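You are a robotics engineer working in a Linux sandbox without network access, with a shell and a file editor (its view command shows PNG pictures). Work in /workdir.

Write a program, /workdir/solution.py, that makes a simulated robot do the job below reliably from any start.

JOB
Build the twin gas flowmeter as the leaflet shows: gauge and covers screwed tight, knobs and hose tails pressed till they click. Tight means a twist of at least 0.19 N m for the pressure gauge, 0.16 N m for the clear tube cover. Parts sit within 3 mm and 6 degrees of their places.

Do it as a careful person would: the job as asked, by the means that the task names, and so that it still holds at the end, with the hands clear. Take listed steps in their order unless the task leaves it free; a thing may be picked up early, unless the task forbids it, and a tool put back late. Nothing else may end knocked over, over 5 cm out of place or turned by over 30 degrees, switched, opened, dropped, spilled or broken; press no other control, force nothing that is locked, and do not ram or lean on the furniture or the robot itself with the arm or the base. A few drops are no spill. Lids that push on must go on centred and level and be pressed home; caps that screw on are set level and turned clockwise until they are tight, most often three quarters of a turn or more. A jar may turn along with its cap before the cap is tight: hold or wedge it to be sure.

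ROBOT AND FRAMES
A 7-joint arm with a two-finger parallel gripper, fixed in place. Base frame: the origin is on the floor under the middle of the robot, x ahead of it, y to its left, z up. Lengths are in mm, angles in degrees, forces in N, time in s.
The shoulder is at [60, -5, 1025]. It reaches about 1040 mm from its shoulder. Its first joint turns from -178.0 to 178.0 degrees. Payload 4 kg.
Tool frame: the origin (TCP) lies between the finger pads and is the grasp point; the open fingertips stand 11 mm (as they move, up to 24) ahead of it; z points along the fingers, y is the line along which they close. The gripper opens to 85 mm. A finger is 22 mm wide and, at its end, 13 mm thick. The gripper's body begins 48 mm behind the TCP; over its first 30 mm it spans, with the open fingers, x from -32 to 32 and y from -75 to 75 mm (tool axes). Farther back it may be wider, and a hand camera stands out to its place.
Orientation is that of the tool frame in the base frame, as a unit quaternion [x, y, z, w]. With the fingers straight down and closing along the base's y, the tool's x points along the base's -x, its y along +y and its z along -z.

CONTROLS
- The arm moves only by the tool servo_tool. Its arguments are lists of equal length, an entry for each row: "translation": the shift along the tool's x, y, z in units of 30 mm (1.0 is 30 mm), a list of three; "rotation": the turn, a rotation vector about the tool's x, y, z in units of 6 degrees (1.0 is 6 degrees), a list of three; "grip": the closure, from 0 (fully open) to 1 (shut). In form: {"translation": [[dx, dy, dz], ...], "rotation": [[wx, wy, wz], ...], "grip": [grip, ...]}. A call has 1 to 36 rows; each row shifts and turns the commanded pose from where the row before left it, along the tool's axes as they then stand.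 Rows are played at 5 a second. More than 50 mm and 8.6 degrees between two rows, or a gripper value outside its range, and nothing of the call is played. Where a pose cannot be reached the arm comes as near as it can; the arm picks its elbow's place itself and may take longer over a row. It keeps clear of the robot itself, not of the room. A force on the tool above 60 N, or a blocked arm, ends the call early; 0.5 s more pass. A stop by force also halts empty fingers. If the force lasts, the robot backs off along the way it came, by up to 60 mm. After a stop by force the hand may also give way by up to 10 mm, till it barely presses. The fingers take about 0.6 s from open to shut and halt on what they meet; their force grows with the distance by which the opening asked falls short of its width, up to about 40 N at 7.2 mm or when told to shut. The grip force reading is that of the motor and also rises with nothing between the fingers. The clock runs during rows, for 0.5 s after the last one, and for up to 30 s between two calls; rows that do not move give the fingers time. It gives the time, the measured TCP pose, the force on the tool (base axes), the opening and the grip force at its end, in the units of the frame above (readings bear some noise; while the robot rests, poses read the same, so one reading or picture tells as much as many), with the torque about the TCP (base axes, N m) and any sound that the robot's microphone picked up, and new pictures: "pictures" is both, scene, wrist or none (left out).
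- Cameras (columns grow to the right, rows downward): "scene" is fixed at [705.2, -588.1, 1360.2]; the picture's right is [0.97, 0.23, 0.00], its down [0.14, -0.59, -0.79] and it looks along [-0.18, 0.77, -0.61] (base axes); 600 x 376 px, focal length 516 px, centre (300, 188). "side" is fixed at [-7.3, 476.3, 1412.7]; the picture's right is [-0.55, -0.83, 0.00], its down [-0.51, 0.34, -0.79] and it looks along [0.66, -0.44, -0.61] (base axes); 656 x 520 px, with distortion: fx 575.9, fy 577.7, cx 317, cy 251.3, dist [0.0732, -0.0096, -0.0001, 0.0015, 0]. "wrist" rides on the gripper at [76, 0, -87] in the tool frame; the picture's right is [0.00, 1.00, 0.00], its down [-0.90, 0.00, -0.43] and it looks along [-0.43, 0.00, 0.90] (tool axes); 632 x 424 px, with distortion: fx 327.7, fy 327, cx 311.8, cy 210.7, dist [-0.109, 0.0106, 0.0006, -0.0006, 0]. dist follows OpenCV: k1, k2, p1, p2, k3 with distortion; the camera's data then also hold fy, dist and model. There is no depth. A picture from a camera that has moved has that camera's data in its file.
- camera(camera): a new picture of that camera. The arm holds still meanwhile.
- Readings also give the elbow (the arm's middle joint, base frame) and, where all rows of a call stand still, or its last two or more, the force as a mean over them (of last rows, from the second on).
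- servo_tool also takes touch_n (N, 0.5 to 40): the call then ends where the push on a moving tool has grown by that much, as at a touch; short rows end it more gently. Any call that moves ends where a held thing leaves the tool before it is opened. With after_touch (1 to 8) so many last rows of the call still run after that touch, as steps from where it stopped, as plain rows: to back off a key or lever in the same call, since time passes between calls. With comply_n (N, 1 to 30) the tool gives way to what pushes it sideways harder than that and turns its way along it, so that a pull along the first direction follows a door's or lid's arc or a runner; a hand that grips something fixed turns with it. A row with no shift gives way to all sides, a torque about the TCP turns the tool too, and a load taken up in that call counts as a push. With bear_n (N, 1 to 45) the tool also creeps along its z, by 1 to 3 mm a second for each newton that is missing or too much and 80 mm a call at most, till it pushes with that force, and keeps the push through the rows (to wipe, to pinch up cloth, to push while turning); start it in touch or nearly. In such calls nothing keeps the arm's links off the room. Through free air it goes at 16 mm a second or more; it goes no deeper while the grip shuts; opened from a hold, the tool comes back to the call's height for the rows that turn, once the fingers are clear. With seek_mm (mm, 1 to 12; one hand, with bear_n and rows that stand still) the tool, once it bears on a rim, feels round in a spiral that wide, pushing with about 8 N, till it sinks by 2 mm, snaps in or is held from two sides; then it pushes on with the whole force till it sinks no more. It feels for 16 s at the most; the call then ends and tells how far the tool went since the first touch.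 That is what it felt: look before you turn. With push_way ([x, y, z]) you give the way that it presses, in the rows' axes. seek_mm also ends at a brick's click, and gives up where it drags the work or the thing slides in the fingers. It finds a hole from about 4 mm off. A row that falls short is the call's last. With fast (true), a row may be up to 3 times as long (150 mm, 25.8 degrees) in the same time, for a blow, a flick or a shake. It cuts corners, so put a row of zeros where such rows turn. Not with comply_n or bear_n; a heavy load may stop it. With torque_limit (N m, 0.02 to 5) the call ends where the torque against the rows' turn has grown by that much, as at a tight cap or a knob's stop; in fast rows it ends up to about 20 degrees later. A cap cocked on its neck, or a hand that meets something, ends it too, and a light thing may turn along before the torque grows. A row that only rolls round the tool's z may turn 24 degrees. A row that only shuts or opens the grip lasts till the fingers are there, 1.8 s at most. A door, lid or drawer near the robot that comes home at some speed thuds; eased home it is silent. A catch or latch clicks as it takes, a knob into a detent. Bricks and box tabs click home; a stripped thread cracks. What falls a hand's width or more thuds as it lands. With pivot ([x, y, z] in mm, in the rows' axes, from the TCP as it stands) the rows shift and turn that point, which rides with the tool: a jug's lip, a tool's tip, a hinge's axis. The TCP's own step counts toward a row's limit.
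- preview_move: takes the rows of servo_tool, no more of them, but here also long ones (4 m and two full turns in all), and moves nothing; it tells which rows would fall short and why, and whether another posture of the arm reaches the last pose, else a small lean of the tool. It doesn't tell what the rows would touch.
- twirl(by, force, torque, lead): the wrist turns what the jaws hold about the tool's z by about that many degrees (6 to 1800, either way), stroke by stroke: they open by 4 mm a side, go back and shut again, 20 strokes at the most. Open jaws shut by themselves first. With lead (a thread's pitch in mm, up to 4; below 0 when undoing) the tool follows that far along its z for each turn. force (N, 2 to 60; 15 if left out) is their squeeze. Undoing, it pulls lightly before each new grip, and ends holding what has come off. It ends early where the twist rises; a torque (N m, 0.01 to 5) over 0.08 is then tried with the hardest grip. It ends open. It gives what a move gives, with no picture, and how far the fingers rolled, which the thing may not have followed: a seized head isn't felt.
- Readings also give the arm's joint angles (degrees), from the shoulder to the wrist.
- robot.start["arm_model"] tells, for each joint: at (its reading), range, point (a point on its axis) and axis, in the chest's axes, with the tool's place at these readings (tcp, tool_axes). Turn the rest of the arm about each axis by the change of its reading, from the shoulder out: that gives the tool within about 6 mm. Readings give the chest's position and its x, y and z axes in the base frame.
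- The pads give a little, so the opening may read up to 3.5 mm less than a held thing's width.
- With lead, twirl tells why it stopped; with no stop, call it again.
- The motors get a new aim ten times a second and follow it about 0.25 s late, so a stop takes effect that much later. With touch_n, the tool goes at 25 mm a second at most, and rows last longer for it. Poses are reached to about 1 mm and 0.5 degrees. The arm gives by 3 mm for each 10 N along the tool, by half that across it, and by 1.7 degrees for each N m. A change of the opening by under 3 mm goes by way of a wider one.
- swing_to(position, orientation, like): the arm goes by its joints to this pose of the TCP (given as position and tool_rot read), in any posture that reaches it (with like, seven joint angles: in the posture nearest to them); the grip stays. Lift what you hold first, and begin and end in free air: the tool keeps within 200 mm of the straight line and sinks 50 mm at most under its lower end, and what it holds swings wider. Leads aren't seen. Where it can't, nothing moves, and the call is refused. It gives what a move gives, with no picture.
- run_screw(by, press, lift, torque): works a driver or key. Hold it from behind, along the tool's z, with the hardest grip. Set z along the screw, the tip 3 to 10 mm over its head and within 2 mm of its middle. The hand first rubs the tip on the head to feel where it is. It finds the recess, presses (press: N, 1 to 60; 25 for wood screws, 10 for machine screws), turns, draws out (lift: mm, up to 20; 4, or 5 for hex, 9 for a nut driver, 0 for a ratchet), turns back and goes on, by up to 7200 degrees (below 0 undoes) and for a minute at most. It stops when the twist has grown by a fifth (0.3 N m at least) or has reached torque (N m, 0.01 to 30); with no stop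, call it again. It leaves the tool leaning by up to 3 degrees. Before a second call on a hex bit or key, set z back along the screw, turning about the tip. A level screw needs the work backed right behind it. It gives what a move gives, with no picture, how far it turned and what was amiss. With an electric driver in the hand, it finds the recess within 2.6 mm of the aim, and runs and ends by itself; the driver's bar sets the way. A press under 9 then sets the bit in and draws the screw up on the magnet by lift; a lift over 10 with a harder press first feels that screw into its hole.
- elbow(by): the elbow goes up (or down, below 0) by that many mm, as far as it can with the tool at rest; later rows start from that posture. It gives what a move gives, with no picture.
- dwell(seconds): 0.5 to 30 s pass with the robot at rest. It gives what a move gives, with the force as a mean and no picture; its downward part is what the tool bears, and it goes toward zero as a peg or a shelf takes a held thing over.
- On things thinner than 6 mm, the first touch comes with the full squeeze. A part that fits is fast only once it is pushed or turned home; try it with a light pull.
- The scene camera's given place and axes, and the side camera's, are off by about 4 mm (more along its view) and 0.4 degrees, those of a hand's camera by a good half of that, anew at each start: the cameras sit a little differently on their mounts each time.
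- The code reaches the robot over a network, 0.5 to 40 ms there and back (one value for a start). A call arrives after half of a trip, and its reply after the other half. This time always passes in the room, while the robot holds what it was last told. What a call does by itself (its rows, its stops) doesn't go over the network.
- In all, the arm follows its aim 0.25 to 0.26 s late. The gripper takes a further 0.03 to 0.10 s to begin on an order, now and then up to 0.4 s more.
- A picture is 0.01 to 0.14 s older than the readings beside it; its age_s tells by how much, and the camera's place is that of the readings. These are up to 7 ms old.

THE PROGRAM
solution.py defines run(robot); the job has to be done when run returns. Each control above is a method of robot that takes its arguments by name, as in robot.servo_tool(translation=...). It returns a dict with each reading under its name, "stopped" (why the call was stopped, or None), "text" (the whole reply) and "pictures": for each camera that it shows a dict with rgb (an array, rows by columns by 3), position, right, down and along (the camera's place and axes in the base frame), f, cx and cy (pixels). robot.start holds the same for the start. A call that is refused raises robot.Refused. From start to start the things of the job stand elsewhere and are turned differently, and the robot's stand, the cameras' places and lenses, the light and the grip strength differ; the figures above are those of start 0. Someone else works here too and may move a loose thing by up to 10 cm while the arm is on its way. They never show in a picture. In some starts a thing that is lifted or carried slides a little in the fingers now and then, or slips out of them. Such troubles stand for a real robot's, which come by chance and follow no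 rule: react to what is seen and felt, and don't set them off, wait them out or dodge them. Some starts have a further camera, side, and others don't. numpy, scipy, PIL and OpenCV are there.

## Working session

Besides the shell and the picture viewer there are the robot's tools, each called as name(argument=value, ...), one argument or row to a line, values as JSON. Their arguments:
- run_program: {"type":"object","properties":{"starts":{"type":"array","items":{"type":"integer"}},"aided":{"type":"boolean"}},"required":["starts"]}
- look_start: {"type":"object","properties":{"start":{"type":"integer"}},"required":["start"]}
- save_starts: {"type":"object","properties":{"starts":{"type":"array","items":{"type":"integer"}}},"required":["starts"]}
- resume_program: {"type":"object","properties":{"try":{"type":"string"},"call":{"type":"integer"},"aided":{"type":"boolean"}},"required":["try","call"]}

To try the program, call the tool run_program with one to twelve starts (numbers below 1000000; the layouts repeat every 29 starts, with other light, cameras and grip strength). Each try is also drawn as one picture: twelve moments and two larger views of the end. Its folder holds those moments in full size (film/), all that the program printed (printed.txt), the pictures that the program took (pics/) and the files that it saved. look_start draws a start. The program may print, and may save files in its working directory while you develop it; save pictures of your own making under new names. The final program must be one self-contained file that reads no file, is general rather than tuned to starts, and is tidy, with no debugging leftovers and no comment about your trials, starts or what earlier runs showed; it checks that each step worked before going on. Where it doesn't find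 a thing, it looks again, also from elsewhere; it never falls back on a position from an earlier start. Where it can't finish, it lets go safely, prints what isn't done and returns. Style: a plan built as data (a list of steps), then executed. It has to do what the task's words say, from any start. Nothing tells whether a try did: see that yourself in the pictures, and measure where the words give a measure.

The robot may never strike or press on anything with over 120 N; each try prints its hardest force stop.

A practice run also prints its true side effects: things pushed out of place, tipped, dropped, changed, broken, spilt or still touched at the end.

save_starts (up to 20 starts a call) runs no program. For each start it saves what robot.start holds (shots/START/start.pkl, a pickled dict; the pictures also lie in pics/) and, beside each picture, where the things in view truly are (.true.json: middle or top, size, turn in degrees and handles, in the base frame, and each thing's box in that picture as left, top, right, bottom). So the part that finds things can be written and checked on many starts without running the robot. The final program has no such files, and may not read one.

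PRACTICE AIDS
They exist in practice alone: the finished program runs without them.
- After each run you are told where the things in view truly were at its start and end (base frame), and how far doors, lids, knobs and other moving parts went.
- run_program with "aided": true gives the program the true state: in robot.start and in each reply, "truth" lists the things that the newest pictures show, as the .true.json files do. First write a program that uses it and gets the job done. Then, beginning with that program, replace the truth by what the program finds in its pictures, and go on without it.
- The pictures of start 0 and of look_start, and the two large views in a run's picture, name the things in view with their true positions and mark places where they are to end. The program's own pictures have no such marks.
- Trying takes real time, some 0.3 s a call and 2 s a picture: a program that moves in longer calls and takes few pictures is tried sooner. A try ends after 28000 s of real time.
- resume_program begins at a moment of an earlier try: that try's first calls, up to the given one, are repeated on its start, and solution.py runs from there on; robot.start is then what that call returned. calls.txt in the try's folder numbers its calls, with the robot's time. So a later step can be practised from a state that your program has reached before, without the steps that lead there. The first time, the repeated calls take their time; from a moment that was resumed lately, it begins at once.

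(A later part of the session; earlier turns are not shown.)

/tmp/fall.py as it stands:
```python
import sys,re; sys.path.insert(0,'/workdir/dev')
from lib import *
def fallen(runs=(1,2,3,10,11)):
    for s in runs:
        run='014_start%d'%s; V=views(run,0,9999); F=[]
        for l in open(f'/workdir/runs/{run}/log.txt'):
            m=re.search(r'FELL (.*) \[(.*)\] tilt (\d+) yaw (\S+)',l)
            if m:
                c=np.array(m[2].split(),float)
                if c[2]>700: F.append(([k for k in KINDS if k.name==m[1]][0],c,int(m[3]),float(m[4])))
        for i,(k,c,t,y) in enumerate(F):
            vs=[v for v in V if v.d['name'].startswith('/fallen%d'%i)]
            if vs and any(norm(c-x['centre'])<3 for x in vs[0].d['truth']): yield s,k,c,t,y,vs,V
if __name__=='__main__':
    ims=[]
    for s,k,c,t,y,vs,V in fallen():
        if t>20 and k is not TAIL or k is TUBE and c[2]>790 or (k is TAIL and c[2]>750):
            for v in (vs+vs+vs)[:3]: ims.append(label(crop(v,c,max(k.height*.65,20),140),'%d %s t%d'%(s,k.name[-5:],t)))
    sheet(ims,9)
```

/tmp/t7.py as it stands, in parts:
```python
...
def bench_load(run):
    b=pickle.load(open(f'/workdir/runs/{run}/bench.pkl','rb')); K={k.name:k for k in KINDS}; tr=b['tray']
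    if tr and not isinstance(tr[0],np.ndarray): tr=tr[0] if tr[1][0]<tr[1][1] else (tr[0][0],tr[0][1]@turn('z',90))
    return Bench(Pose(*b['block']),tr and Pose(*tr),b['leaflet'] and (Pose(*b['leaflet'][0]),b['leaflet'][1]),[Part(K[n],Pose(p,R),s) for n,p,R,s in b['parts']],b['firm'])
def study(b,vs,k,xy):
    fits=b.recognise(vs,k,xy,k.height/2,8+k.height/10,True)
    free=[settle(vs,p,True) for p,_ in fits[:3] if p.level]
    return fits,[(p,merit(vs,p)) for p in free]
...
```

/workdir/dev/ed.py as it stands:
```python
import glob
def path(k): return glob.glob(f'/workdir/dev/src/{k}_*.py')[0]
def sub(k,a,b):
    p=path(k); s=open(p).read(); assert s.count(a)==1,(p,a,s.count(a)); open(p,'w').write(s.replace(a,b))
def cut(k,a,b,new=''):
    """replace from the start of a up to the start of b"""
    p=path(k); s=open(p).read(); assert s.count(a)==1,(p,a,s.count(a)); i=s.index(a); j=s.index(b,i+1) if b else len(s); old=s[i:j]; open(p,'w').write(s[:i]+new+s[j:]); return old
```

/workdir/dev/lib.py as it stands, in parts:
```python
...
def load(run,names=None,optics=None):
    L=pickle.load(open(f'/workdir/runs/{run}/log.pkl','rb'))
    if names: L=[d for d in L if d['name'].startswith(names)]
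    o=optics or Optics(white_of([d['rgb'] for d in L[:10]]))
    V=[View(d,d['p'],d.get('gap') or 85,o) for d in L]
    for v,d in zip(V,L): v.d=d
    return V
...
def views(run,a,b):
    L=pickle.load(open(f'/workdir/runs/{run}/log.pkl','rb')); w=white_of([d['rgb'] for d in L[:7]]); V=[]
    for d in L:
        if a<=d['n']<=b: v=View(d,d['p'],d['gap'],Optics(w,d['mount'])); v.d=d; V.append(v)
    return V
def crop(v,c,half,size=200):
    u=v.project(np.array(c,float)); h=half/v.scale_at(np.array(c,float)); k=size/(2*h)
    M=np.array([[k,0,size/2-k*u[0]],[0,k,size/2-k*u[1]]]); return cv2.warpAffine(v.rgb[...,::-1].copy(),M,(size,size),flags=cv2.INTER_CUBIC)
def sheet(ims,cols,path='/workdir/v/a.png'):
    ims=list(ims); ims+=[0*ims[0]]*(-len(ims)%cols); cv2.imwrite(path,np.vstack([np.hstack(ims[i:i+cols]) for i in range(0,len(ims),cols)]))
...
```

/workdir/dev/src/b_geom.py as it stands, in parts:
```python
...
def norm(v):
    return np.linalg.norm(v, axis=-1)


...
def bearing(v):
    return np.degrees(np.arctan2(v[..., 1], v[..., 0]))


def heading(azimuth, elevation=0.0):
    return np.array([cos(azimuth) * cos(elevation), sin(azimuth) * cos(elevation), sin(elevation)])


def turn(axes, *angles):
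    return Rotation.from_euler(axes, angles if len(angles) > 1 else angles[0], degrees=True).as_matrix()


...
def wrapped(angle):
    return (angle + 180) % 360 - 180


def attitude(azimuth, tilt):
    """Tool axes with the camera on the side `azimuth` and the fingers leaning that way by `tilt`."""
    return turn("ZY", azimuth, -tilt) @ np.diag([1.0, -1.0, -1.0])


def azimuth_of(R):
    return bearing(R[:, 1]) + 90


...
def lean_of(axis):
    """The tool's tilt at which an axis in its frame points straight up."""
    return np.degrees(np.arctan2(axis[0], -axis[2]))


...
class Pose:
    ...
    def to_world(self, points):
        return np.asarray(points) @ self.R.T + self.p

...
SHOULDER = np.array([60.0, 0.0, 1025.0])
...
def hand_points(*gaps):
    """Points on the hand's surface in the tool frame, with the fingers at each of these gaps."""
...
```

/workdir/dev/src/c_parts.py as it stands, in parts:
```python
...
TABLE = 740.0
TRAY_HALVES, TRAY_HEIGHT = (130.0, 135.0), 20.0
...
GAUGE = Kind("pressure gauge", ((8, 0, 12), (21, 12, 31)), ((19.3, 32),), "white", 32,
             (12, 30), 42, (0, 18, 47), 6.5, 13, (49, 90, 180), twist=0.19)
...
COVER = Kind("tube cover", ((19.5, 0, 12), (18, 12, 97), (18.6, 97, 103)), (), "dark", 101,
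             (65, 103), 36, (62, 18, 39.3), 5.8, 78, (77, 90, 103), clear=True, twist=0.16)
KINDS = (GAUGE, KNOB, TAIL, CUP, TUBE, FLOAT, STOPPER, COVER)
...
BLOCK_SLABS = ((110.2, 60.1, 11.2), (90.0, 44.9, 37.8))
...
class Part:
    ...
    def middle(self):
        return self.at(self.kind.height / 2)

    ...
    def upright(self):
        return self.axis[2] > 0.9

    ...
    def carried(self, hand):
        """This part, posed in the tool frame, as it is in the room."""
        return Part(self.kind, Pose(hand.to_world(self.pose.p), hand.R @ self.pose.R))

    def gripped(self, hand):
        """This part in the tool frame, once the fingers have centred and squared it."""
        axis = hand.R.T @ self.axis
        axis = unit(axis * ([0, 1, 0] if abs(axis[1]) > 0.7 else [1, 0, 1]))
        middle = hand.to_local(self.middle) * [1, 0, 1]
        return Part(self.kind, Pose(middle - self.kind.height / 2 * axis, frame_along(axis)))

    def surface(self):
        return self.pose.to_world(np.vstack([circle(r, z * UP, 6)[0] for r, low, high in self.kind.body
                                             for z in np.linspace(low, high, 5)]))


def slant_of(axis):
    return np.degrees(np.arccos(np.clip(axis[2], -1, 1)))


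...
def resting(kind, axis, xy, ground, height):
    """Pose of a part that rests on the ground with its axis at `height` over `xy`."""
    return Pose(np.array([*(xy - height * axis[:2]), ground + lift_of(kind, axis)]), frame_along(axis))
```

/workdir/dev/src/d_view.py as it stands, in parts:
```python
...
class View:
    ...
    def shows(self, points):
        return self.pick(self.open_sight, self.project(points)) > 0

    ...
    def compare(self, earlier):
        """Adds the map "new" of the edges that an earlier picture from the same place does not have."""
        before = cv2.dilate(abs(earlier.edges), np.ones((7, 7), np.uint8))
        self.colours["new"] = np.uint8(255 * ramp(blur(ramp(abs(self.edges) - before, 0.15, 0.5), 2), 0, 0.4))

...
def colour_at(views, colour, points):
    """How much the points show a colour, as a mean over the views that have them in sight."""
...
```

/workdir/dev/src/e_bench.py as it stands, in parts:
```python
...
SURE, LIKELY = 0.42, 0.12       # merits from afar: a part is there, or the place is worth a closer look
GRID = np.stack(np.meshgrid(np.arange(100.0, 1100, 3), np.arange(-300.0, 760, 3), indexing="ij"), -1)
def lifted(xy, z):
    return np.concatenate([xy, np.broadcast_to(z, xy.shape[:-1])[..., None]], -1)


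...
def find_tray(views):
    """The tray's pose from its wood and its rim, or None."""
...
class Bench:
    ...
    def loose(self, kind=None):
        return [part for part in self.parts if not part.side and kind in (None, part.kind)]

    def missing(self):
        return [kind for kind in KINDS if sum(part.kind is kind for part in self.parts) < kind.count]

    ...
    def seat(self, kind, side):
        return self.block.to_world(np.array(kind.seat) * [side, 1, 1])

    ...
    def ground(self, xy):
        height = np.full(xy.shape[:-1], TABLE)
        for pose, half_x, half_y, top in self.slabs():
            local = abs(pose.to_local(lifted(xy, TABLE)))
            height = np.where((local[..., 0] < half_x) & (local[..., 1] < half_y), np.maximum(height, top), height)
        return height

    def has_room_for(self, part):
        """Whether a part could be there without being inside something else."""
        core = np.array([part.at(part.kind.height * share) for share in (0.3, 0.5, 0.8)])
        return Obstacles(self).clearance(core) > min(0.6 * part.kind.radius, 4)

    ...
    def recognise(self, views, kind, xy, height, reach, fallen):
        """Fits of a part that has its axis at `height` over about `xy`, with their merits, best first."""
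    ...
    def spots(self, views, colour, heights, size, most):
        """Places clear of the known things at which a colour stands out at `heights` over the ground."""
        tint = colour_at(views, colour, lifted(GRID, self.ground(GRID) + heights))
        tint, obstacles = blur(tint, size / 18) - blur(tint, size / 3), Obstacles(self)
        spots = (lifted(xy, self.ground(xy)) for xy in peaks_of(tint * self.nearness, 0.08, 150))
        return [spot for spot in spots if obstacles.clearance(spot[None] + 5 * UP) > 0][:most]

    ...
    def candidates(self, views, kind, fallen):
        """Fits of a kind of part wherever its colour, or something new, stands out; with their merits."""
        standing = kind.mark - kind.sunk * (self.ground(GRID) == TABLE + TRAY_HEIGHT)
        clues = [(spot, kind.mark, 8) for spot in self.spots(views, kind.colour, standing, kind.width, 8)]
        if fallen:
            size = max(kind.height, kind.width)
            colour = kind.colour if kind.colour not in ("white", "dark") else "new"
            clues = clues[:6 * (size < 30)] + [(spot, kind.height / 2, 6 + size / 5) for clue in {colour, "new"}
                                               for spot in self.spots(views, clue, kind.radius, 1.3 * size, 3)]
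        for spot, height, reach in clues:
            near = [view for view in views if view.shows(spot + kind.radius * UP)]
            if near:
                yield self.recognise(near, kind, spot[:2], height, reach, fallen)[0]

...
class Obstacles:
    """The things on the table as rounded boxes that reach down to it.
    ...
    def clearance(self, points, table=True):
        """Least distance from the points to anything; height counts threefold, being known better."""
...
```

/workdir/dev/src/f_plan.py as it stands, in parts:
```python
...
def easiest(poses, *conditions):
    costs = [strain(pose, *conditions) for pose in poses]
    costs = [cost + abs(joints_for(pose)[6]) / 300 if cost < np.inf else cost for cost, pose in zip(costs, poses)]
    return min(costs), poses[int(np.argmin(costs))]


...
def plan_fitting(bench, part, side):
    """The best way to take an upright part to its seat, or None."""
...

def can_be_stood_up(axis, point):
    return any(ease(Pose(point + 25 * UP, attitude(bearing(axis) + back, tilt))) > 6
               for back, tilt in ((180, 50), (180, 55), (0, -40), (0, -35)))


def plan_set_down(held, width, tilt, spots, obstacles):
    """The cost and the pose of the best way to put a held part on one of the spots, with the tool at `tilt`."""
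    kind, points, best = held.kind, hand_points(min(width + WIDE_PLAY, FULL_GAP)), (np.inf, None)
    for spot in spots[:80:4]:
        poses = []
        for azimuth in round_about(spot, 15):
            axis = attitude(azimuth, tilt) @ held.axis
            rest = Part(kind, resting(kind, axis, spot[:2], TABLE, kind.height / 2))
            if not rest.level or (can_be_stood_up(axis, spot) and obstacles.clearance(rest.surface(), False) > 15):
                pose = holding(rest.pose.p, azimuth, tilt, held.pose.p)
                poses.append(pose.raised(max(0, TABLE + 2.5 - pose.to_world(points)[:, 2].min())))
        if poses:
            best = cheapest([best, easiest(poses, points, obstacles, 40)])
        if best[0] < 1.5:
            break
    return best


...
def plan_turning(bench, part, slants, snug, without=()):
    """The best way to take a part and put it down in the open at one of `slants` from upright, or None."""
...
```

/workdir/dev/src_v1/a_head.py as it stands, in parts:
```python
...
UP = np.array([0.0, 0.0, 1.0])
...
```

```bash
        part, arm.held = arm.held.carried(arm.pose), None
        arm.set_fingers(arm.width + play)
        arm.lift(30, 8)
        return part

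    def put_down(self, place):
        self.carry(place.raised(12 + SLIDE))
        self.arm.glide(np.zeros(3), place.p, (5, -6), 2)
        return self.let_go(WIDE_PLAY)

    def turn_over(self, part, make_room=True):
        """Puts a part down in the open: upright if that can be done, else a step nearer to it."""
        bench = self.bench
        for slants, snug in TURNINGS:
            transfer = self.take(part, lambda: plan_turning(bench, part, slants, snug))
            if transfer:
                found = self.lookout.study(self.put_down(transfer.place))
                if not found:
                    raise Setback(f"the {part.kind.name} did not stay where it was put")
                bench.parts.append(found)
                return found
        neighbours = sorted(bench.loose(), key=lambda other: norm((other.middle - part.middle)[:2]))[1:4]
        for count, other in enumerate(neighbours if make_room else (), 1):
            if plan_turning(bench, part, *TURNINGS[-1], without=neighbours[:count]):
                self.turn_over(other, make_room=False)
                return part
        raise Setback(f"the {part.kind.name} cannot be reached")

    def bring(self, kind, side):
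        """Takes a loose part of a kind, standing it up first if need be, and holds it over or on its seat."""
        bench = self.bench
        part = max(bench.loose(kind), key=lambda p: p.upright * 500 + norm(p.pose.p - bench.seat(kind, -side))
                   - norm(p.pose.p - bench.seat(kind, side)))
        for _ in range(7):
            transfer = self.take(part, lambda: plan_fitting(bench, part, side)) if part.upright else None
            if transfer:
                if not bench.is_at_seat(part, side):
                    self.carry(self.presenting(bench.seat(kind, side) + approach_height(kind) * UP, transfer.place))
                return transfer
            part = self.turn_over(part)
        raise Setback(f"the {kind.name} cannot be brought to the block")

    def presenting(self, foot, like):
        """The pose, turned like another, that has the held part upright with its foot at `foot`."""
        held = self.arm.held
        return holding(foot, azimuth_of(like.R), lean_of(held.axis), held.pose.p)

    # -- fitting

    def lower(self, mouth, rim, touch):
        """Brings the held part's foot down to just over the height `rim`; False if it meets something."""
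        arm = self.arm
        heights = np.r_[np.arange(arm.foot[2] - rim - 25, 14, -25), 9, 6, 3.5, 1.5]
        return arm.glide(arm.held.pose.p, lifted(mouth[:2], rim), heights[heights < arm.foot[2] - rim], touch)

    def press(self, level, force):
        """Pushes the held part's foot down towards a height, with about this force at the most."""
        return self.arm.lift(level - self.arm.foot[2], 2, touch_n=force)

    def enter(self, mouth, depth, forces):
        """Pushes the held part into its seat by up to `depth`, feeling round if it lands on the rim."""
        arm, kind, rim = self.arm, self.arm.held.kind, mouth[2]
        arm.clicked = False
        for offset in FEELING:
            if self.lower(mouth + offset, rim, forces[0]):
                self.press(mouth[2] - depth, forces[0])
            for force in forces[1:]:
                self.press(mouth[2] - depth, force)
            if kind.clicks and not arm.clicked and arm.foot[2] < rim - 4.5:
                self.press(mouth[2] - depth, 1.5 * forces[-1])
            if arm.clicked if kind.clicks else arm.foot[2] < rim - 3:
                return
            rim = max(rim, arm.foot[2])
            if not arm.lift(min(depth, 13), 2, touch_n=5):
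                self.press(mouth[2] - depth, forces[-1])
                return
        raise Setback(f"the {kind.name} does not go in")

    def confirm(self, kind, side):
        """Lets go, looks whether the part sits in its place, and notes it as fitted."""
        self.let_go()
        seat, part = self.bench.seat(kind, side), self.lookout.inspect(kind, side)
        if not part or norm(part.pose.p - seat) > 3 or slant_of(part.axis) > 6:
            raise Setback(f"the {kind.name} does not sit in its place")
        self.bench.parts.append(Part(kind, Pose(seat, np.eye(3)), side))

    def push_in(self, kind, side):
        """Presses a part into or onto its seat."""
        self.bring(kind, side)
        self.enter(self.bench.mouth(kind, side), kind.travel + 10, (4, 11))
        self.confirm(kind, side)

    def drop_in(self, kind, side):
        """Sets a float into the mouth of its tube and lets it slide down."""
        self.bring(kind, side)
        self.enter(self.bench.mouth(kind, side), kind.pad_floor - 1.5, (2.5,))
        self.confirm(kind, side)

    def screw_on(self, kind, side):
        """Sets a part on its thread and turns it clockwise, stroke by stroke, until it is tight."""
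        arm, mouth = self.arm, self.bench.mouth(kind, side)
        transfer = self.bring(kind, side)
        if self.lower(mouth, mouth[2], 3) and self.press(mouth[2] - kind.travel - 3, 3):
            raise Setback(f"the {kind.name} meets no thread")
        if arm.foot[2] > mouth[2] + SLIDE + 2:
            raise Setback(f"the {kind.name} has landed on something")
        low, high = transfer.sweep
        start = self.presenting(lifted(mouth[:2], arm.foot[2]), transfer.place)
        left = kind.travel + min(0.0, arm.foot[2] - mouth[2])

        def angle():
            return wrapped(azimuth_of(arm.pose.R) - azimuth_of(start.R) - (low + high) / 2) + (low + high) / 2

        turned = 0.0
        while turned < 360 * (kind.travel / PITCH + 3):
            began = angle()
            tight = self.stroke(mouth, began - low)
            turned += began - angle()
            if tight:
                return self.confirm(kind, side)
            arm.set_fingers(kind.width + RELEASE_PLAY + 2)
            level = start.raised(-min(PITCH * turned / 360, left))
            back = [level.turned(a, mouth) for a in np.linspace(angle(), high, 2 + int((high - angle()) / 7.5))]
            arm.follow(back)
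            arm.move(back[-1])
            arm.set_fingers(0)
        raise Setback(f"the {kind.name} does not get tight")

    def stroke(self, centre, span):
        """Turns the held part clockwise by up to `span`, bearing on it lightly; tells whether it is tight."""
        arm = self.arm
        arm.lift(-1.5, 2)
        swept = np.linspace(0, span, 2 + int(abs(span) / 7))[1:]
        free = arm.follow([arm.pose.turned(-a, centre).raised(-PITCH * a / 360) for a in swept], torque_limit=0.12)
        return not free and self.tighten(centre)

    def tighten(self, centre):
        """Creeps on clockwise; tells whether the torque has stayed well above what counts as tight."""
        arm, twist, firm = self.arm, self.arm.held.kind.twist, 0
        for _ in range(16):
            arm.move(arm.pose.turned(-1.5, centre), rest=2)
            torque = arm.torque[2] + np.cross(arm.pose.p - centre, arm.force)[2] / 1000
            firm = firm + 1 if torque > twist + 0.08 else 0
            if firm >= 3 or torque > 2.6 * twist:
                return True
        return False

    # -- after a setback

    def empty_hand(self):
        """Puts down what the hand holds, or leaves it where it is fast, and lifts the hand clear."""
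        arm = self.arm
        if arm.held and not arm.lift(15, 3, touch_n=5):
            self.let_go()
        if arm.held:
            tilts = sorted((wrapped(lean_of(arm.held.axis) - slant) for slant in (0, 90, -90, 180)),
                           key=lambda tilt: abs(tilt - lean_of(arm.pose.R[2])))
            obstacles = Obstacles(self.bench)
            spots = self.bench.free_spots(arm.held.carried(arm.pose), obstacles)
            place = plan_set_down(arm.held, arm.width, tilts[0], spots, obstacles)[1]
            if not place:
                raise Setback(f"there is no room to put the {arm.held.kind.name} down")
            self.put_down(place)
        arm.rise()

    def recover(self, plan):
        """Gets back to knowing where everything is; a part that has ended up on its seat is taken on from there."""
        bench = self.bench
        self.empty_hand()
        if not bench.firm:
            return
        views = self.lookout.take_stock()
        step = next(step for step in plan if not self.has_done(step))
        part = step.kind in bench.missing() and self.lookout.inspect(step.kind, step.side)
        if part:
            bench.parts.append(Part(part.kind, Pose(part.pose.p, np.eye(3)), step.side if part.kind is FLOAT else 0))
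        self.lookout.find_missing(views)


@dataclass(frozen=True)
class Step:
    words: str
    action: callable
    kind: Kind = None
    side: int = 1


PLAN = [Step("find the block and the parts", Job.survey),
        Step("screw the pressure gauge tight", Job.screw_on, GAUGE)] + [
    Step(words.format(which), action, kind, side)
    for words, action, kind in (("press the {} valve knob till it clicks", Job.push_in, KNOB),
                                ("press the {} hose tail till it clicks", Job.push_in, TAIL),
                                ("seat the {} seal cup", Job.push_in, CUP),
                                ("stand the {} scale tube in its cup", Job.push_in, TUBE),
                                ("drop the {} float into its tube", Job.drop_in, FLOAT),
                                ("put the stopper on the {} tube", Job.push_in, STOPPER),
                                ("screw the {} tube cover tight", Job.screw_on, COVER))
    for which, side in (("left", -1), ("right", 1))]


def run(robot):
    job, setbacks, upset = Job(robot), Counter(), False
    while (due := [step for step in PLAN if not job.has_done(step)]) and setbacks[due[0]] < ATTEMPTS:
        step = due[0]
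        try:
            if upset:
                job.recover(PLAN)
            else:
                step.action(job, step.kind, step.side)
            upset = False
        except (Setback, robot.Refused) as setback:
            print(f"{step.words}: {setback}")
            setbacks[step] += 1
            upset = True
    for _ in range(2):
        with suppress(Setback, robot.Refused):
            job.empty_hand()
            break
    print("Not done: " + "; ".join(step.words for step in due) if due else "The flowmeter is built.")
E
rm src/h_job.py
python - <<'E'
import sys; sys.path.insert(0,'/workdir/dev')
from ed import *
sub('a','from dataclasses','from collections import Counter\nfrom contextlib import suppress\nfrom dataclasses')
sub('e','''def holds_float(''','''def still_there(views, part):
    near = [view for view in views if view.shows(part.middle)]
    return bool(near) and merit(near, settle(near, part)) > 1.5 * LIKELY


def holds_float(''')
sub('e','''    def slabs(self):''','''    def move_block(self, block):
        self.block = block
        for part in self.parts:
            if part.side:
                part.pose = Pose(self.seat(part.kind, part.side), np.eye(3))

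    def note_table(self):
        """Notes where things stand: between those places there is sure to be table top."""
        self.firm = [part.pose.p for part in self.parts] + [
            pose.to_world([x * a, y * b, 0]) for pose, x, y, _ in self.slabs() for a, b in product((1, -1), (1, -1))]
        if self.leaflet:
            face, half = self.leaflet
            foot = face.p - face.R[:, 1] * (face.p[2] - TABLE) / face.R[2, 1]
            self.firm += [foot + side * half * face.R[:, 0] for side in (1, -1)]

    def slabs(self):''')
sub('h','SURE, LIKELY = 0.42, 0.12       # merits from afar: a part is there, or the place is worth a closer look\n','')
sub('e','GRID = np.stack','SURE, LIKELY = 0.42, 0.12       # merits from afar: a part is there, or the place is worth a closer look\nGRID = np.stack')
E
cat > /tmp/t11.py <<'E'
from t7 import *
import sys
for s in map(int,sys.argv[1:]):
    run='014_start%d'%s; V=views(run,0,9999); A=[v for v in V if v.d['name'].startswith('/after')]; b=bench_load(run)
    for v,e in zip(A,V): v.compare(e)
    b.tray=find_tray(A); T={(t['name'],tuple(np.round(np.array(t['centre'])/4))):t for v in A for t in v.d['truth'] if t['name'] in NAMES}
    def err(p): return min([norm(p.middle-t['centre']) for t in T.values() if NAMES[t['name']] is p.kind],default=999)
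    o=[]
    for p in b.parts:
        near=[v for v in A if v.shows(p.middle)]; o.append('%s%.2f%s'%(p.kind.name[-4:],merit(near,settle(near,p)),'' if err(p)<4 else '!'))
    print(s,*o); b.parts=[p for p in b.parts if err(p)<4]; known=list(b.parts)
    rest=[t for t in T.values() if not any(p.kind is NAMES[t['name']] and norm(p.middle-t['centre'])<4 for p in b.parts)]
    for k in sorted(b.missing(),key=lambda k:-k.height):
        t0=time.time(); print('  ',k.name,[(t['tilt'],t['centre'][2]) for t in rest if NAMES[t['name']] is k],end=' ')
        for fallen in(0,1):
            F=sorted(b.candidates(A,k,bool(fallen)),key=lambda f:-f[1]); print('|',*['%.2f/%.0f'%(m,err(p)) for p,m in F[:5] if m>.05],end=' ')
        print('%.0fs'%(time.time()-t0),flush=True)
E
cd /tmp; (python t11.py 1 2 3 > o1.txt 2>&1 &  python t11.py 10 11 > o2.txt 2>&1; wait); cat o1.txt o2.txt
```

```text
1  cup-0.00! knob0.98  cup-0.00! knob0.93 auge0.00! over-0.00! over-0.00! tail0.58 loat0.53 tail0.00! loat0.53 pper0.00! pper0.01! tube0.44 tube0.00!
   tube cover [(82, 766.0), (91, 759.0)] | 0.06/352 | 0.33/1 0.31/2 0.29/2 27s
   scale tube [(90, 748.0)] | 0.13/179 0.07/177 | 0.39/2 0.15/232 0.10/241 0.08/175 43s
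   hose tail [(90, 747.0)] | 0.09/14 0.09/119 0.08/93 | 0.32/1 0.32/1 3s
   pressure gauge [(0, 776.0)] | 0.81/1 0.05/420 | 0.25/260 0.14/246 0.08/163 5s
   stopper [(180, 750.0), (90, 11.0)] | 0.28/0 0.09/243 0.09/229 0.09/220 0.09/159 | 0.40/1 0.22/407 0.20/241 0.16/399 0.09/229 11s
   seal cup [(90, 771.0), (90, 751.0)] | 0.24/2 0.24/2 | 0.78/1 0.78/1 0.57/0 0.57/0 0.57/0 12s
2  cup-0.00!  cup0.68 auge0.00! over0.66 knob-0.00! over0.62 knob0.00! tube0.43 tail0.00! pper0.01! pper-0.00! tube0.00! tail0.36 loat0.29 loat0.22
   scale tube [(0, 800.0)] | 0.41/1 0.15/145 0.08/110 0.06/124 | 0.43/0 0.15/56 0.14/126 0.07/97 0.07/229 41s
   hose tail [(90, 761.0)] | 0.09/123 | 0.23/2 10s
   pressure gauge [(0, 776.0)] | 0.72/1 0.08/170 | 0.18/169 0.14/73 0.07/301 15s
   stopper [(0, 770.0), (90, 751.0)] | 0.64/1 0.23/1 0.09/172 | 0.64/1 0.61/1 0.26/2 0.26/2 0.17/385 15s
   seal cup [(0, 769.0)] | 0.75/1 | 0.75/1 0.75/1 13s
   valve knob [(90, 751.0), (0, 769.0)] | 0.80/1 0.50/2 | 0.80/1 0.80/1 0.56/1 0.56/1 0.56/1 13s
3 knob-0.00! knob-0.00!  cup-0.00!  cup-0.00! auge-0.01! over-0.00! over-0.03! loat0.00! tail0.00! pper-0.00! pper-0.10! tail0.41 loat0.43 tube0.00!
   tube cover [(91, 19.0), (91, 779.0)] | 0.05/260 | 0.18/221 0.08/100 0.07/98 53s
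   scale tube [(90, 768.0), (6, 784.0)] | 0.26/203 0.19/4 0.14/151 0.06/34 | 0.55/1 0.55/1 0.26/203 0.15/189 41s
   hose tail [(90, 747.0)] | 0.13/102 0.10/104 0.09/14 | 0.33/1 0.33/1 6s
   pressure gauge [(0, 776.0)] | 0.73/1 0.12/163 0.06/277 | 0.30/118 0.21/243 0.13/332 12s
   stopper [(0, 750.0), (90, 56.0)] | 0.41/1 0.22/257 0.10/216 0.10/65 | 0.41/1 0.27/254 0.24/73 0.19/469 0.11/267 13s
   seal cup [(0, 769.0), (0, 769.0)] | 0.97/1 0.96/1 | 0.97/1 0.97/1 0.96/1 0.96/1 0.08/370 14s
   valve knob [(0, 769.0), (0, 769.0)] | 0.97/1 0.97/0 | 0.97/1 0.97/1 0.97/0 0.97/0 7s
   float [(0, 749.0)] | 0.50/1 0.29/118 0.29/118 0.26/120 0.26/120 | 0.50/1 0.50/1 0.29/118 0.29/118 0.29/118 7s
10  cup0.58!  cup0.98 knob0.97 auge0.00! knob-0.00! over0.70 over0.00! loat0.53 loat0.43 tube0.52 tail-0.00! tail0.51 tube0.45 pper-0.00! pper-0.01!
   tube cover [(0, 811.0)] | 0.58/1 | 0.12/50 0.11/54 40s
   hose tail [(90, 747.0)] | 0.26/103 0.09/173 0.09/14 0.07/145 | 0.35/1 0.35/1 0.26/103 0.26/103 7s
   pressure gauge [(180, 756.0)] | 0.07/183 0.06/214 | 0.42/2 0.15/206 0.09/127 8s
   stopper [(53, 749.0), (180, 750.0)] | 0.40/0 0.28/3 0.07/32 0.06/225 | 0.48/0 0.48/0 0.28/3 0.27/131 0.16/51 12s
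   seal cup [(0, 769.0)] | 0.98/1 | 0.98/1 0.98/1 8s
   valve knob [(90, 751.0)] | 0.46/3 | 0.56/1 0.56/1 6s
11  cup-0.00! knob1.00  cup-0.00! knob-0.00! auge0.00! over0.65 over-0.01! loat0.46 tube0.52 tube0.47 loat0.47 pper0.01! pper0.00! tail0.41 tail-0.00!
   tube cover [(75, 772.0)] | 0.06/359 0.06/379 | 0.10/150 0.09/45 0.06/182 37s
   hose tail [(90, 747.0)] | 0.08/234 0.07/14 | 0.30/1 6s
   pressure gauge [(49, 757.0)] | 0.27/4 0.12/95 0.06/69 | 0.49/0 0.14/308 0.05/131 10s
   stopper [(180, 750.0), (90, 751.0)] | 0.48/0 0.24/2 0.16/123 | 0.58/0 0.58/0 0.33/1 0.30/1 0.16/123 10s
   seal cup [(0, 769.0), (0, 770.0)] | 1.00/1 0.96/1 | 1.00/1 1.00/1 0.96/1 0.96/1 7s
   valve knob [(90, 751.0)] | 0.49/2 | 0.72/2 0.67/2 0.67/2 6s
```

```bash
cat > /tmp/t12.py <<'E'
from t7 import *
ims=[]
for s,z in ((3,779),(11,772),(1,766)):
    run='014_start%d'%s; V=views(run,0,9999); A=[v for v in V if v.d['name'].startswith('/after')]; b=bench_load(run)
    for v,e in zip(A,V): v.compare(e)
    b.tray=find_tray(A); T={(t['name'],tuple(np.round(np.array(t['centre'])/4))):t for v in A for t in v.d['truth'] if t['name'] in NAMES}
    def err(p): return min([norm(p.middle-t['centre']) for t in T.values() if NAMES[t['name']] is p.kind],default=999)
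    b.parts=[p for p in b.parts if err(p)<4]
    c=np.array([t['centre'] for t in T.values() if 'cover' in t['name'] and t['centre'][2]==z][0]); near=[v for v in A if v.shows(c)]
    print(s,c,len(near),'new',[int(norm((p-c)[:2])) for p in b.spots(A,'new',19.5,134,8)],'new60',[int(norm((p-c)[:2])) for p in b.spots(A,'new',19.5,60,8)],'dark',[int(norm((p-c)[:2])) for p in b.spots(A,'dark',19.5,30,8)])
    print([('%.2f %.0f'%(m,norm(p.middle-c))) for p,m in b.recognise(near,COVER,c[:2],51,10,True)[:2]])
    for v in near[:2]: ims.append(crop(v,c,100,200))
    for col in('new','dark'):
        m=colour_at(A,col,lifted(GRID,b.ground(GRID)+19.5)); i,j=((c[:2]-[100,-300])/3).astype(int); ims.append(cv2.resize(np.dstack([np.uint8(255*m[i-33:i+33,j-33:j+33])]*3),(200,200)))
sheet(ims,4)
E
cd /tmp; python t12.py
```

```text
3 [584. 381. 779.] 6 new [113, 197, 116, 314, 68, 46] new60 [124, 314, 203, 116, 68, 163, 235, 161] dark [164, 197, 235, 393, 43, 341, 326, 412]
['0.44 2', '0.44 1']
11 [544. 281. 772.] 5 new [48, 152, 246] new60 [71, 152, 46, 246, 156] dark [246, 50, 250, 300, 43, 244, 190, 222]
['0.30 2', '0.19 8']
1 [689. 217. 766.] 6 new [30, 32, 91, 132, 209, 142, 117] new60 [37, 48, 114, 131, 207, 116, 144, 215] dark [118, 51, 194, 59, 186, 259, 227, 542]
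['0.33 1', '0.31 2']
```

View /workdir/v/a.png

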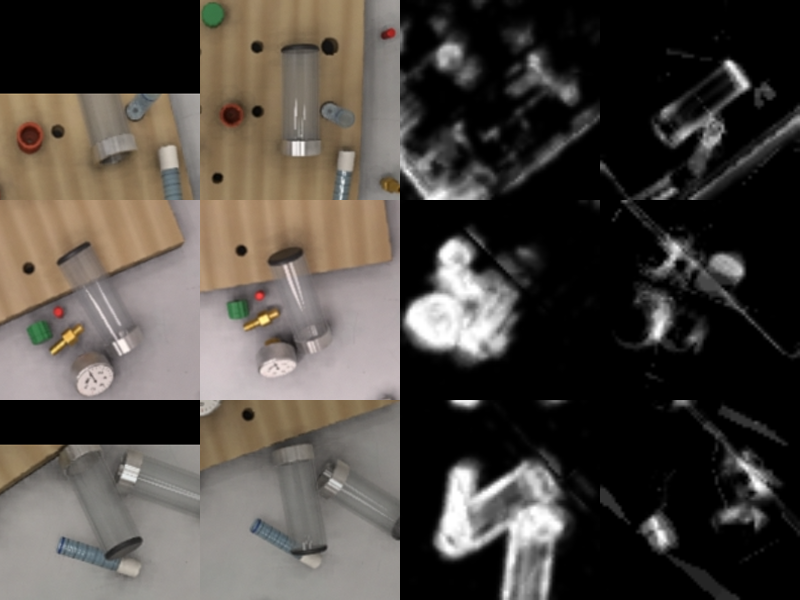

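```bash
cd /workdir/dev; python - <<'E'
import sys; sys.path.insert(0,'/workdir/dev')
from ed import *
cut('e','        if fallen:\n            size','        for spot, height, reach in clues','''        if fallen:
            size = max(kind.height, kind.width)
            clues = clues[:6] if size < 30 else []
            for colour in sorted({kind.colour, "new"} - {"white", "dark"}):
                clues += [(spot, kind.height / 2, 6 + size / 5)
                          for spot in self.spots(views, colour, kind.radius, 1.3 * size, 3)]
            if kind is COVER:
                clues += [(spot, kind.mark, 12) for spot in self.spots(views, kind.colour, kind.radius, kind.width, 6)]
''')
cut('h','        bench = self.bench\n        fits = sorted','    def study','''        bench, studied = self.bench, []
        for guess, score in sorted(bench.candidates(views, kind, fallen), key=lambda fit: -fit[1]):
            if kind not in bench.missing() or len(studied) == 4 or score < (LIKELY if fallen else 2 * LIKELY):
                break
            if bench.has_room_for(guess) and all(norm(guess.middle - place) > 8 for place in studied):
                studied.append(guess.middle)
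                part = guess if trusting and score > SURE else self.study(guess)
                if part and bench.has_room_for(part):
                    bench.parts.append(part)

''')
E
cat > /tmp/t13.py <<'E'
from t7 import *
K={k.name:k for k in KINDS}
def f(x): return 'az%.0f t%.0f'%(wrapped(azimuth_of(x.R)-bearing(x.p-SHOULDER)),lean_of(x.R[2]))
def simulate(b,p):
    o=[]
    for n in range(6):
        if p.upright and (plan_fitting(b,p,1) or plan_fitting(b,p,-1)): return ' '.join(o+['OK'])
        for i,(sl,snug) in enumerate(TURNINGS):
            tr=plan_turning(b,p,sl,snug)
            if tr: break
        else: return ' '.join(o+['FAIL'])
        q=p.gripped(tr.pick).carried(tr.place); p.pose=resting(p.kind,q.axis,q.middle[:2],TABLE,p.kind.height/2)
        o.append('[%d %s>%s w%.0f+%.0f s%.0f%s]'%(i,f(tr.pick),f(tr.place),tr.width,tr.opening-tr.width,slant_of(q.axis),' drop%.1f'%(q.bottom-TABLE) if q.bottom>TABLE+.3 else ''))
    return ' '.join(o+['LOOP'])
if __name__=='__main__':
  for s,n,c,p,R in pickle.load(open('/tmp/fallen.pkl','rb'))[int(sys.argv[1])::2]:
    b=bench_load('014_start%d'%s); part=Part(K[n],Pose(p,R)); t0=time.time()
    if s==3 or part.upright: continue
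    b.parts=[q for q in b.parts if q.kind is not part.kind and norm((q.middle-part.middle)[:2])>q.kind.radius+part.kind.radius]+[part]
    print(s,n[-5:],'%.0f'%slant_of(part.axis),'room %.0f'%Obstacles(b,[part]).clearance(part.surface(),False),simulate(b,part),'%.0fs'%(time.time()-t0),flush=True)
E
cd /tmp; (python t13.py 0 > o1.txt 2>&1 &  python t13.py 1 > o2.txt 2>&1; wait); cat o1.txt o2.txt
```

```text
1 l cup 91 room -1 [1 az23 t0>az-75 t1 w23+13 s90] [0 az-74 t-30>az61 t60 w23+13 s0] OK 3s
1 l cup 89 room -1 FAIL 16s
1  tail 90 room 23 [1 az-18 t0>az-75 t-0 w16+13 s90] [0 az-75 t-30>az61 t60 w16+13 s0] OK 2s
10 gauge 180 room 16 [1 az150 t-40>az76 t50 w42+13 s90] [0 az74 t-30>az106 t60 w42+7 s0] OK 10s
10  knob 93 room 3 [2 az-62 t0>az0 t0 w18+13 s90] [0 az-88 t-30>az107 t60 w21+13 s0] OK 15s
11 gauge 49 room 43 [0 az-59 t-35>az-30 t14 w42+13 s0] OK 3s
11 cover 75 room 1 [0 az-68 t55>az-75 t-20 w36+13 s0] OK 2s
1 opper 180 room 117 [1 az107 t60>az74 t-30 w21+13 s90] [0 az-104 t-30>az77 t60 w21+13 s0] OK 2s
1  tube 92 room 56 [0 az157 t-30>az61 t62 w16+13 s0] OK 2s
1 cover 80 room 7 [0 az-76 t-20>az60 t60 w36+13 s0] OK 2s
1 cover 89 room 33 [1 az-28 t10>az91 t9 w36+13 s90] [0 az90 t-30>az-61 t60 w36+13 s0] OK 6s
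2 opper 87 room 18 [1 az-0 t20>az90 t17 w21+13 s90] [1 az-90 t0>az30 t0 w21+13 s90] [1 az30 t0>az-45 t0 w21+13 s90] [0 az134 t-30>az61 t60 w21+13 s0] OK 6s
2  knob 88 room -1 [1 az-65 t35>az46 t37 w21+13 s90] [0 az-134 t-30>az-46 t60 w21+13 s0] OK 4s
2  tail 90 room 0 [2 az-45 t0>az0 t0 w41+13 s90] [0 az-90 t-30>az61 t60 w16+13 s0] OK 9s
10 opper 59 room 11 [0 az121 t0>az107 t59 w21+13 s0 drop0.5] OK 1s
10 opper 180 room 26 [1 az62 t60>az59 t-30 w21+13 s90] [0 az-119 t-35>az46 t55 w21+13 s0] OK 2s
10  tail 89 room 22 [1 az23 t5>az30 t4 w16+7 s90] [0 az30 t-30>az107 t60 w16+13 s0] OK 2s
11 opper 180 room 11 [2 az0 t10>az0 t10 w21+13 s180] [1 az77 t60>az89 t-30 w21+13 s90] [1 az-90 t0>az-75 t0 w21+13 s90] [0 az-74 t-30>az-92 t60 w21+13 s0] OK 19s
11 opper 89 room 33 [1 az-66 t0>az60 t-1 w21+13 s90] [0 az59 t-30>az-76 t60 w21+13 s0] OK 2s
11  tail 90 room 12 [2 az-55 t0>az0 t0 w41+13 s90] [0 az-90 t-30>az92 t60 w16+13 s0] OK 6s
11  knob 90 room 9 [0 az109 t60>az-73 t-30 w21+13 s0] OK 1s
```

```bash
cd /workdir/dev; python - <<'E'
import sys; sys.path.insert(0,'/workdir/dev')
from ed import *
cut('f','def can_be_stood_up','def plan_set_down','''def can_be_stood_up(part, obstacles):
    """Whether there is room to take a lying part with the hand tilted far enough to set it upright."""
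    poses = [Pose(lifted(part.middle[:2], TABLE + 22), attitude(bearing(part.axis) + back, tilt))
             for back, tilt in ((180, 55), (0, -35))]
    return (obstacles.clearance(part.surface(), table=False) > 15
            and easiest(poses, hand_points(part.kind.width + WIDE_PLAY), obstacles, 30)[0] < 2)


''')
sub('f','''            axis = attitude(azimuth, tilt) @ held.axis
            rest = Part(kind, resting(kind, axis, spot[:2], TABLE, kind.height / 2))
            if not rest.level or (can_be_stood_up(axis, spot) and obstacles.clearance(rest.surface(), False) > 15):
''','''            rest = Part(kind, resting(kind, attitude(azimuth, tilt) @ held.axis, spot[:2], TABLE, kind.height / 2))
            if not rest.level or can_be_stood_up(rest, obstacles):
''')
E
cat > /tmp/t14.py <<'E'
from t13 import *
rng=np.random.default_rng(int(sys.argv[1])); runs=['013_start4','013_start5','013_start7','013_start9','013_start18','013_start25','012_start0']
for i in range(int(sys.argv[2])):
    run=runs[rng.integers(7)]; b=bench_load(run); k=KINDS[(i+int(sys.argv[1])*4)%8]; idx=KINDS.index(k)
    for j,kk in enumerate(KINDS[:idx]):
        for p,side in zip(b.loose(kk),(1,-1)): p.side=side; p.pose=Pose(b.seat(kk,side),np.eye(3))
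    b.parts.remove(b.loose(k)[0]); ob=Obstacles(b)
    while 1:
        slant=rng.choice([0,90,90,90]) if k is not GAUGE else rng.choice([0,49,180]); wall=rng.choice(['tray','block','top'],p=[.45,.35,.2])
        P,hx,hy=(b.tray,*TRAY_HALVES) if wall=='tray' else (b.block,*BLOCK_SLABS[wall=='top'][:2]) if wall=='top' else (b.block,*BLOCK_SLABS[0][:2])
        a=rng.choice(4); n=turn('z',90*a)[:,0]; t=np.cross(UP,n); ax=heading(bearing(P.R@t)+rng.choice([0,180])+rng.choice([0,0,rng.uniform(-90,90)]),90-slant)
        c=P.to_world((n+t*rng.uniform(-.9,.9))*[hx,hy,0]); out=P.R@n; g=TABLE
        if wall=='top': c=P.to_world(rng.uniform(-.9,.9,3)*[hx,hy,0]); g=TABLE+37.8; out=0*out
        for d in np.arange(0,70,.5):
            part=Part(k,resting(k,ax,(c+d*out)[:2],g,k.height/2))
            if ob.clearance(part.surface()+.3*UP,False)>.2: break
        else: continue
        if norm((part.middle-SHOULDER)[:2])<900: break
    b.parts.append(part); t0=time.time()
    print(run[9:],k.name[-5:],slant,wall,'par%.0f'%abs(100*ax@(P.R@t)),'r%.0f'%norm((part.middle-SHOULDER)[:2]),simulate(b,part),'%.0fs'%(time.time()-t0),flush=True)
E
cd /tmp; (timeout 570 python t14.py 0 32 > o1.txt 2>&1 &  timeout 570 python t14.py 1 32 > o2.txt 2>&1; wait); cat o1.txt o2.txt | sed -E 's/az-?[0-9]+ //g' | sort -k2,2
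```

```text
18  knob 90 block par100 r817 FAIL 7s
25  knob 0 block par0 r707 OK 3s
25  knob 90 block par100 r891 FAIL 3s
25  knob 90 tray par100 r513 FAIL 25s
4  knob 0 block par0 r585 OK 5s
5  knob 90 tray par59 r429 FAIL 9s
18  tail 90 tray par100 r664 FAIL 12s
25  tail 90 block par100 r852 FAIL 2s
25  tail 90 tray par100 r425 FAIL 19s
4  tail 90 tray par100 r433 FAIL 5s
5  tail 90 block par100 r768 FAIL 8s
5  tail 90 tray par100 r460 FAIL 12s
0  tube 90 block par100 r687 FAIL 19s
0  tube 90 tray par100 r472 FAIL 23s
25  tube 90 tray par92 r742 FAIL 4s
4  tube 90 block par100 r652 FAIL 21s
7  tube 90 block par100 r664 FAIL 23s
9  tube 90 tray par99 r707 FAIL 16s
0 cover 0 block par0 r677 OK 2s
25 cover 90 tray par100 r619 FAIL 19s
5 cover 90 block par100 r582 FAIL 7s
9 cover 0 tray par0 r464 OK 3s
9 cover 0 tray par0 r561 OK 2s
0 float 90 tray par100 r332 FAIL 7s
25 float 0 block par0 r789 FAIL 16s
25 float 90 block par11 r730 FAIL 19s
7 float 0 block par0 r836 FAIL 13s
7 float 90 block par100 r700 FAIL 7s
9 float 90 block par100 r706 FAIL 14s
0 gauge 180 tray par0 r440 [2 t0>t0 w42+13 s180] [2 t0>t0 w42+13 s180] [2 t0>t0 w42+13 s180] [2 t0>t0 w42+13 s180] [2 t0>t0 w42+13 s180] [2 t0>t0 w42+13 s180] LOOP 316s
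0 gauge 180 tray par0 r500 [2 t0>t0 w42+13 s180] [2 t0>t0 w42+13 s180] [2 t0>t0 w42+13 s180] [2 t10>t10 w42+13 s180] [2 t0>t0 w42+13 s180] [2 t10>t10 w42+13 s180] LOOP 283s
18 gauge 180 tray par0 r779 FAIL 16s
25 gauge 49 tray par75 r450 FAIL 18s
7 gauge 0 tray par0 r597 OK 4s
7 gauge 49 tray par75 r510 [2 t0>t49 w42+13 s0] OK 7s
0 l cup 90 tray par100 r327 FAIL 25s
18 l cup 90 tray par100 r475 FAIL 16s
4 l cup 90 tray par100 r448 FAIL 22s
9 l cup 0 tray par0 r504 OK 2s
9 l cup 90 tray par84 r705 FAIL 7s
0 opper 90 block par66 r614 FAIL 18s
18 opper 0 tray par0 r761 FAIL 29s
4 opper 0 block par0 r586 OK 3s
5 opper 0 block par0 r771 OK 2s
9 opper 90 block par100 r736 FAIL 17s
```

```bash
cd /workdir/dev; sed -i 's/lifted(part.middle\[:2\], TABLE + 22)/lifted(part.middle[:2], TABLE + 29)/' src/f_plan.py
cd /tmp; sed -i "s/else: return ' '.join(o+\['FAIL'\])/else: return ' '.join(o+['FAIL picks=%d'%len(list(picks_for_turning(p,TURNINGS[-1][0],Obstacles(b,[p]),True)))])/" t13.py;  (timeout 570 python t14.py 0 32 > o1.txt 2>&1 &  timeout 570 python t14.py 1 32 > o2.txt 2>&1; wait); cat o1.txt o2.txt | sed -E 's/az-?[0-9]+ //g' | sort -k2,2 > o3.txt; grep -c OK o3.txt; grep -v OK o3.txt; grep -E 'float|tube' o3.txt | grep OK
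```

```text
49
18  knob 90 block par100 r817 [2 t30>t30 w18+13 s90] [1 t0>t0 w21+13 s90] FAIL picks=325 41s
25  knob 90 block par100 r891 FAIL picks=0 5s
5  knob 90 tray par59 r429 FAIL picks=0 17s
25  tail 90 block par100 r852 FAIL picks=0 4s
4  tail 90 tray par100 r433 FAIL picks=0 10s
25  tube 90 tray par92 r742 FAIL picks=0 5s
5  tube 90 tray par100 r390 FAIL picks=0 17s
18 cover 90 block par100 r822 FAIL picks=0 7s
5 cover 90 block par100 r582 FAIL picks=0 10s
25 float 0 block par0 r789 FAIL picks=0 31s
7 float 0 block par0 r836 FAIL picks=0 23s
18 gauge 180 tray par0 r779 FAIL picks=0 27s
9 l cup 90 tray par100 r709 FAIL picks=0 13s
9 l cup 90 tray par84 r705 FAIL picks=0 18s
18 opper 0 tray par0 r761 FAIL picks=0 46s
0  tube 90 block par100 r687 [2 t0>t0 w80+5 s90] [0 t-30>t60 w16+13 s0] OK 9s
0  tube 90 tray par100 r472 [2 t0>t0 w80+5 s90] [0 t-30>t60 w16+13 s0] OK 13s
4  tube 90 block par100 r652 [2 t0>t0 w80+5 s90] [0 t-30>t60 w16+13 s0] OK 12s
5  tube 0 top par0 r698 OK 1s
7  tube 90 block par100 r664 [2 t0>t0 w80+5 s90] [0 t-30>t60 w16+13 s0] OK 11s
9  tube 90 tray par99 r707 [2 t0>t0 w80+5 s90] [0 t-30>t60 w16+13 s0] OK 11s
0 float 90 tray par100 r332 [2 t0>t0 w18+13 s90 drop0.4] [0 t-30>t60 w10+13 s0 drop2.9] OK 5s
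25 float 90 block par11 r730 [1 t50>t50 w10+13 s90 drop0.8] [0 t-30>t60 w10+13 s0 drop2.9] OK 2s
5 float 90 block par20 r530 [2 t0>t0 w10+13 s90] [0 t-30>t60 w10+13 s0 drop2.9] OK 5s
7 float 90 block par100 r700 [2 t-10>t0 w18+13 s90] [0 t-30>t60 w10+13 s0 drop2.9] OK 4s
9 float 90 block par100 r706 [2 t-10>t0 w18+13 s90] [0 t-30>t60 w10+13 s0 drop2.9] OK 5s
9 float 90 block par100 r741 [2 t-10>t0 w18+13 s90] [0 t-30>t60 w10+13 s0 drop2.9] OK 5s
```

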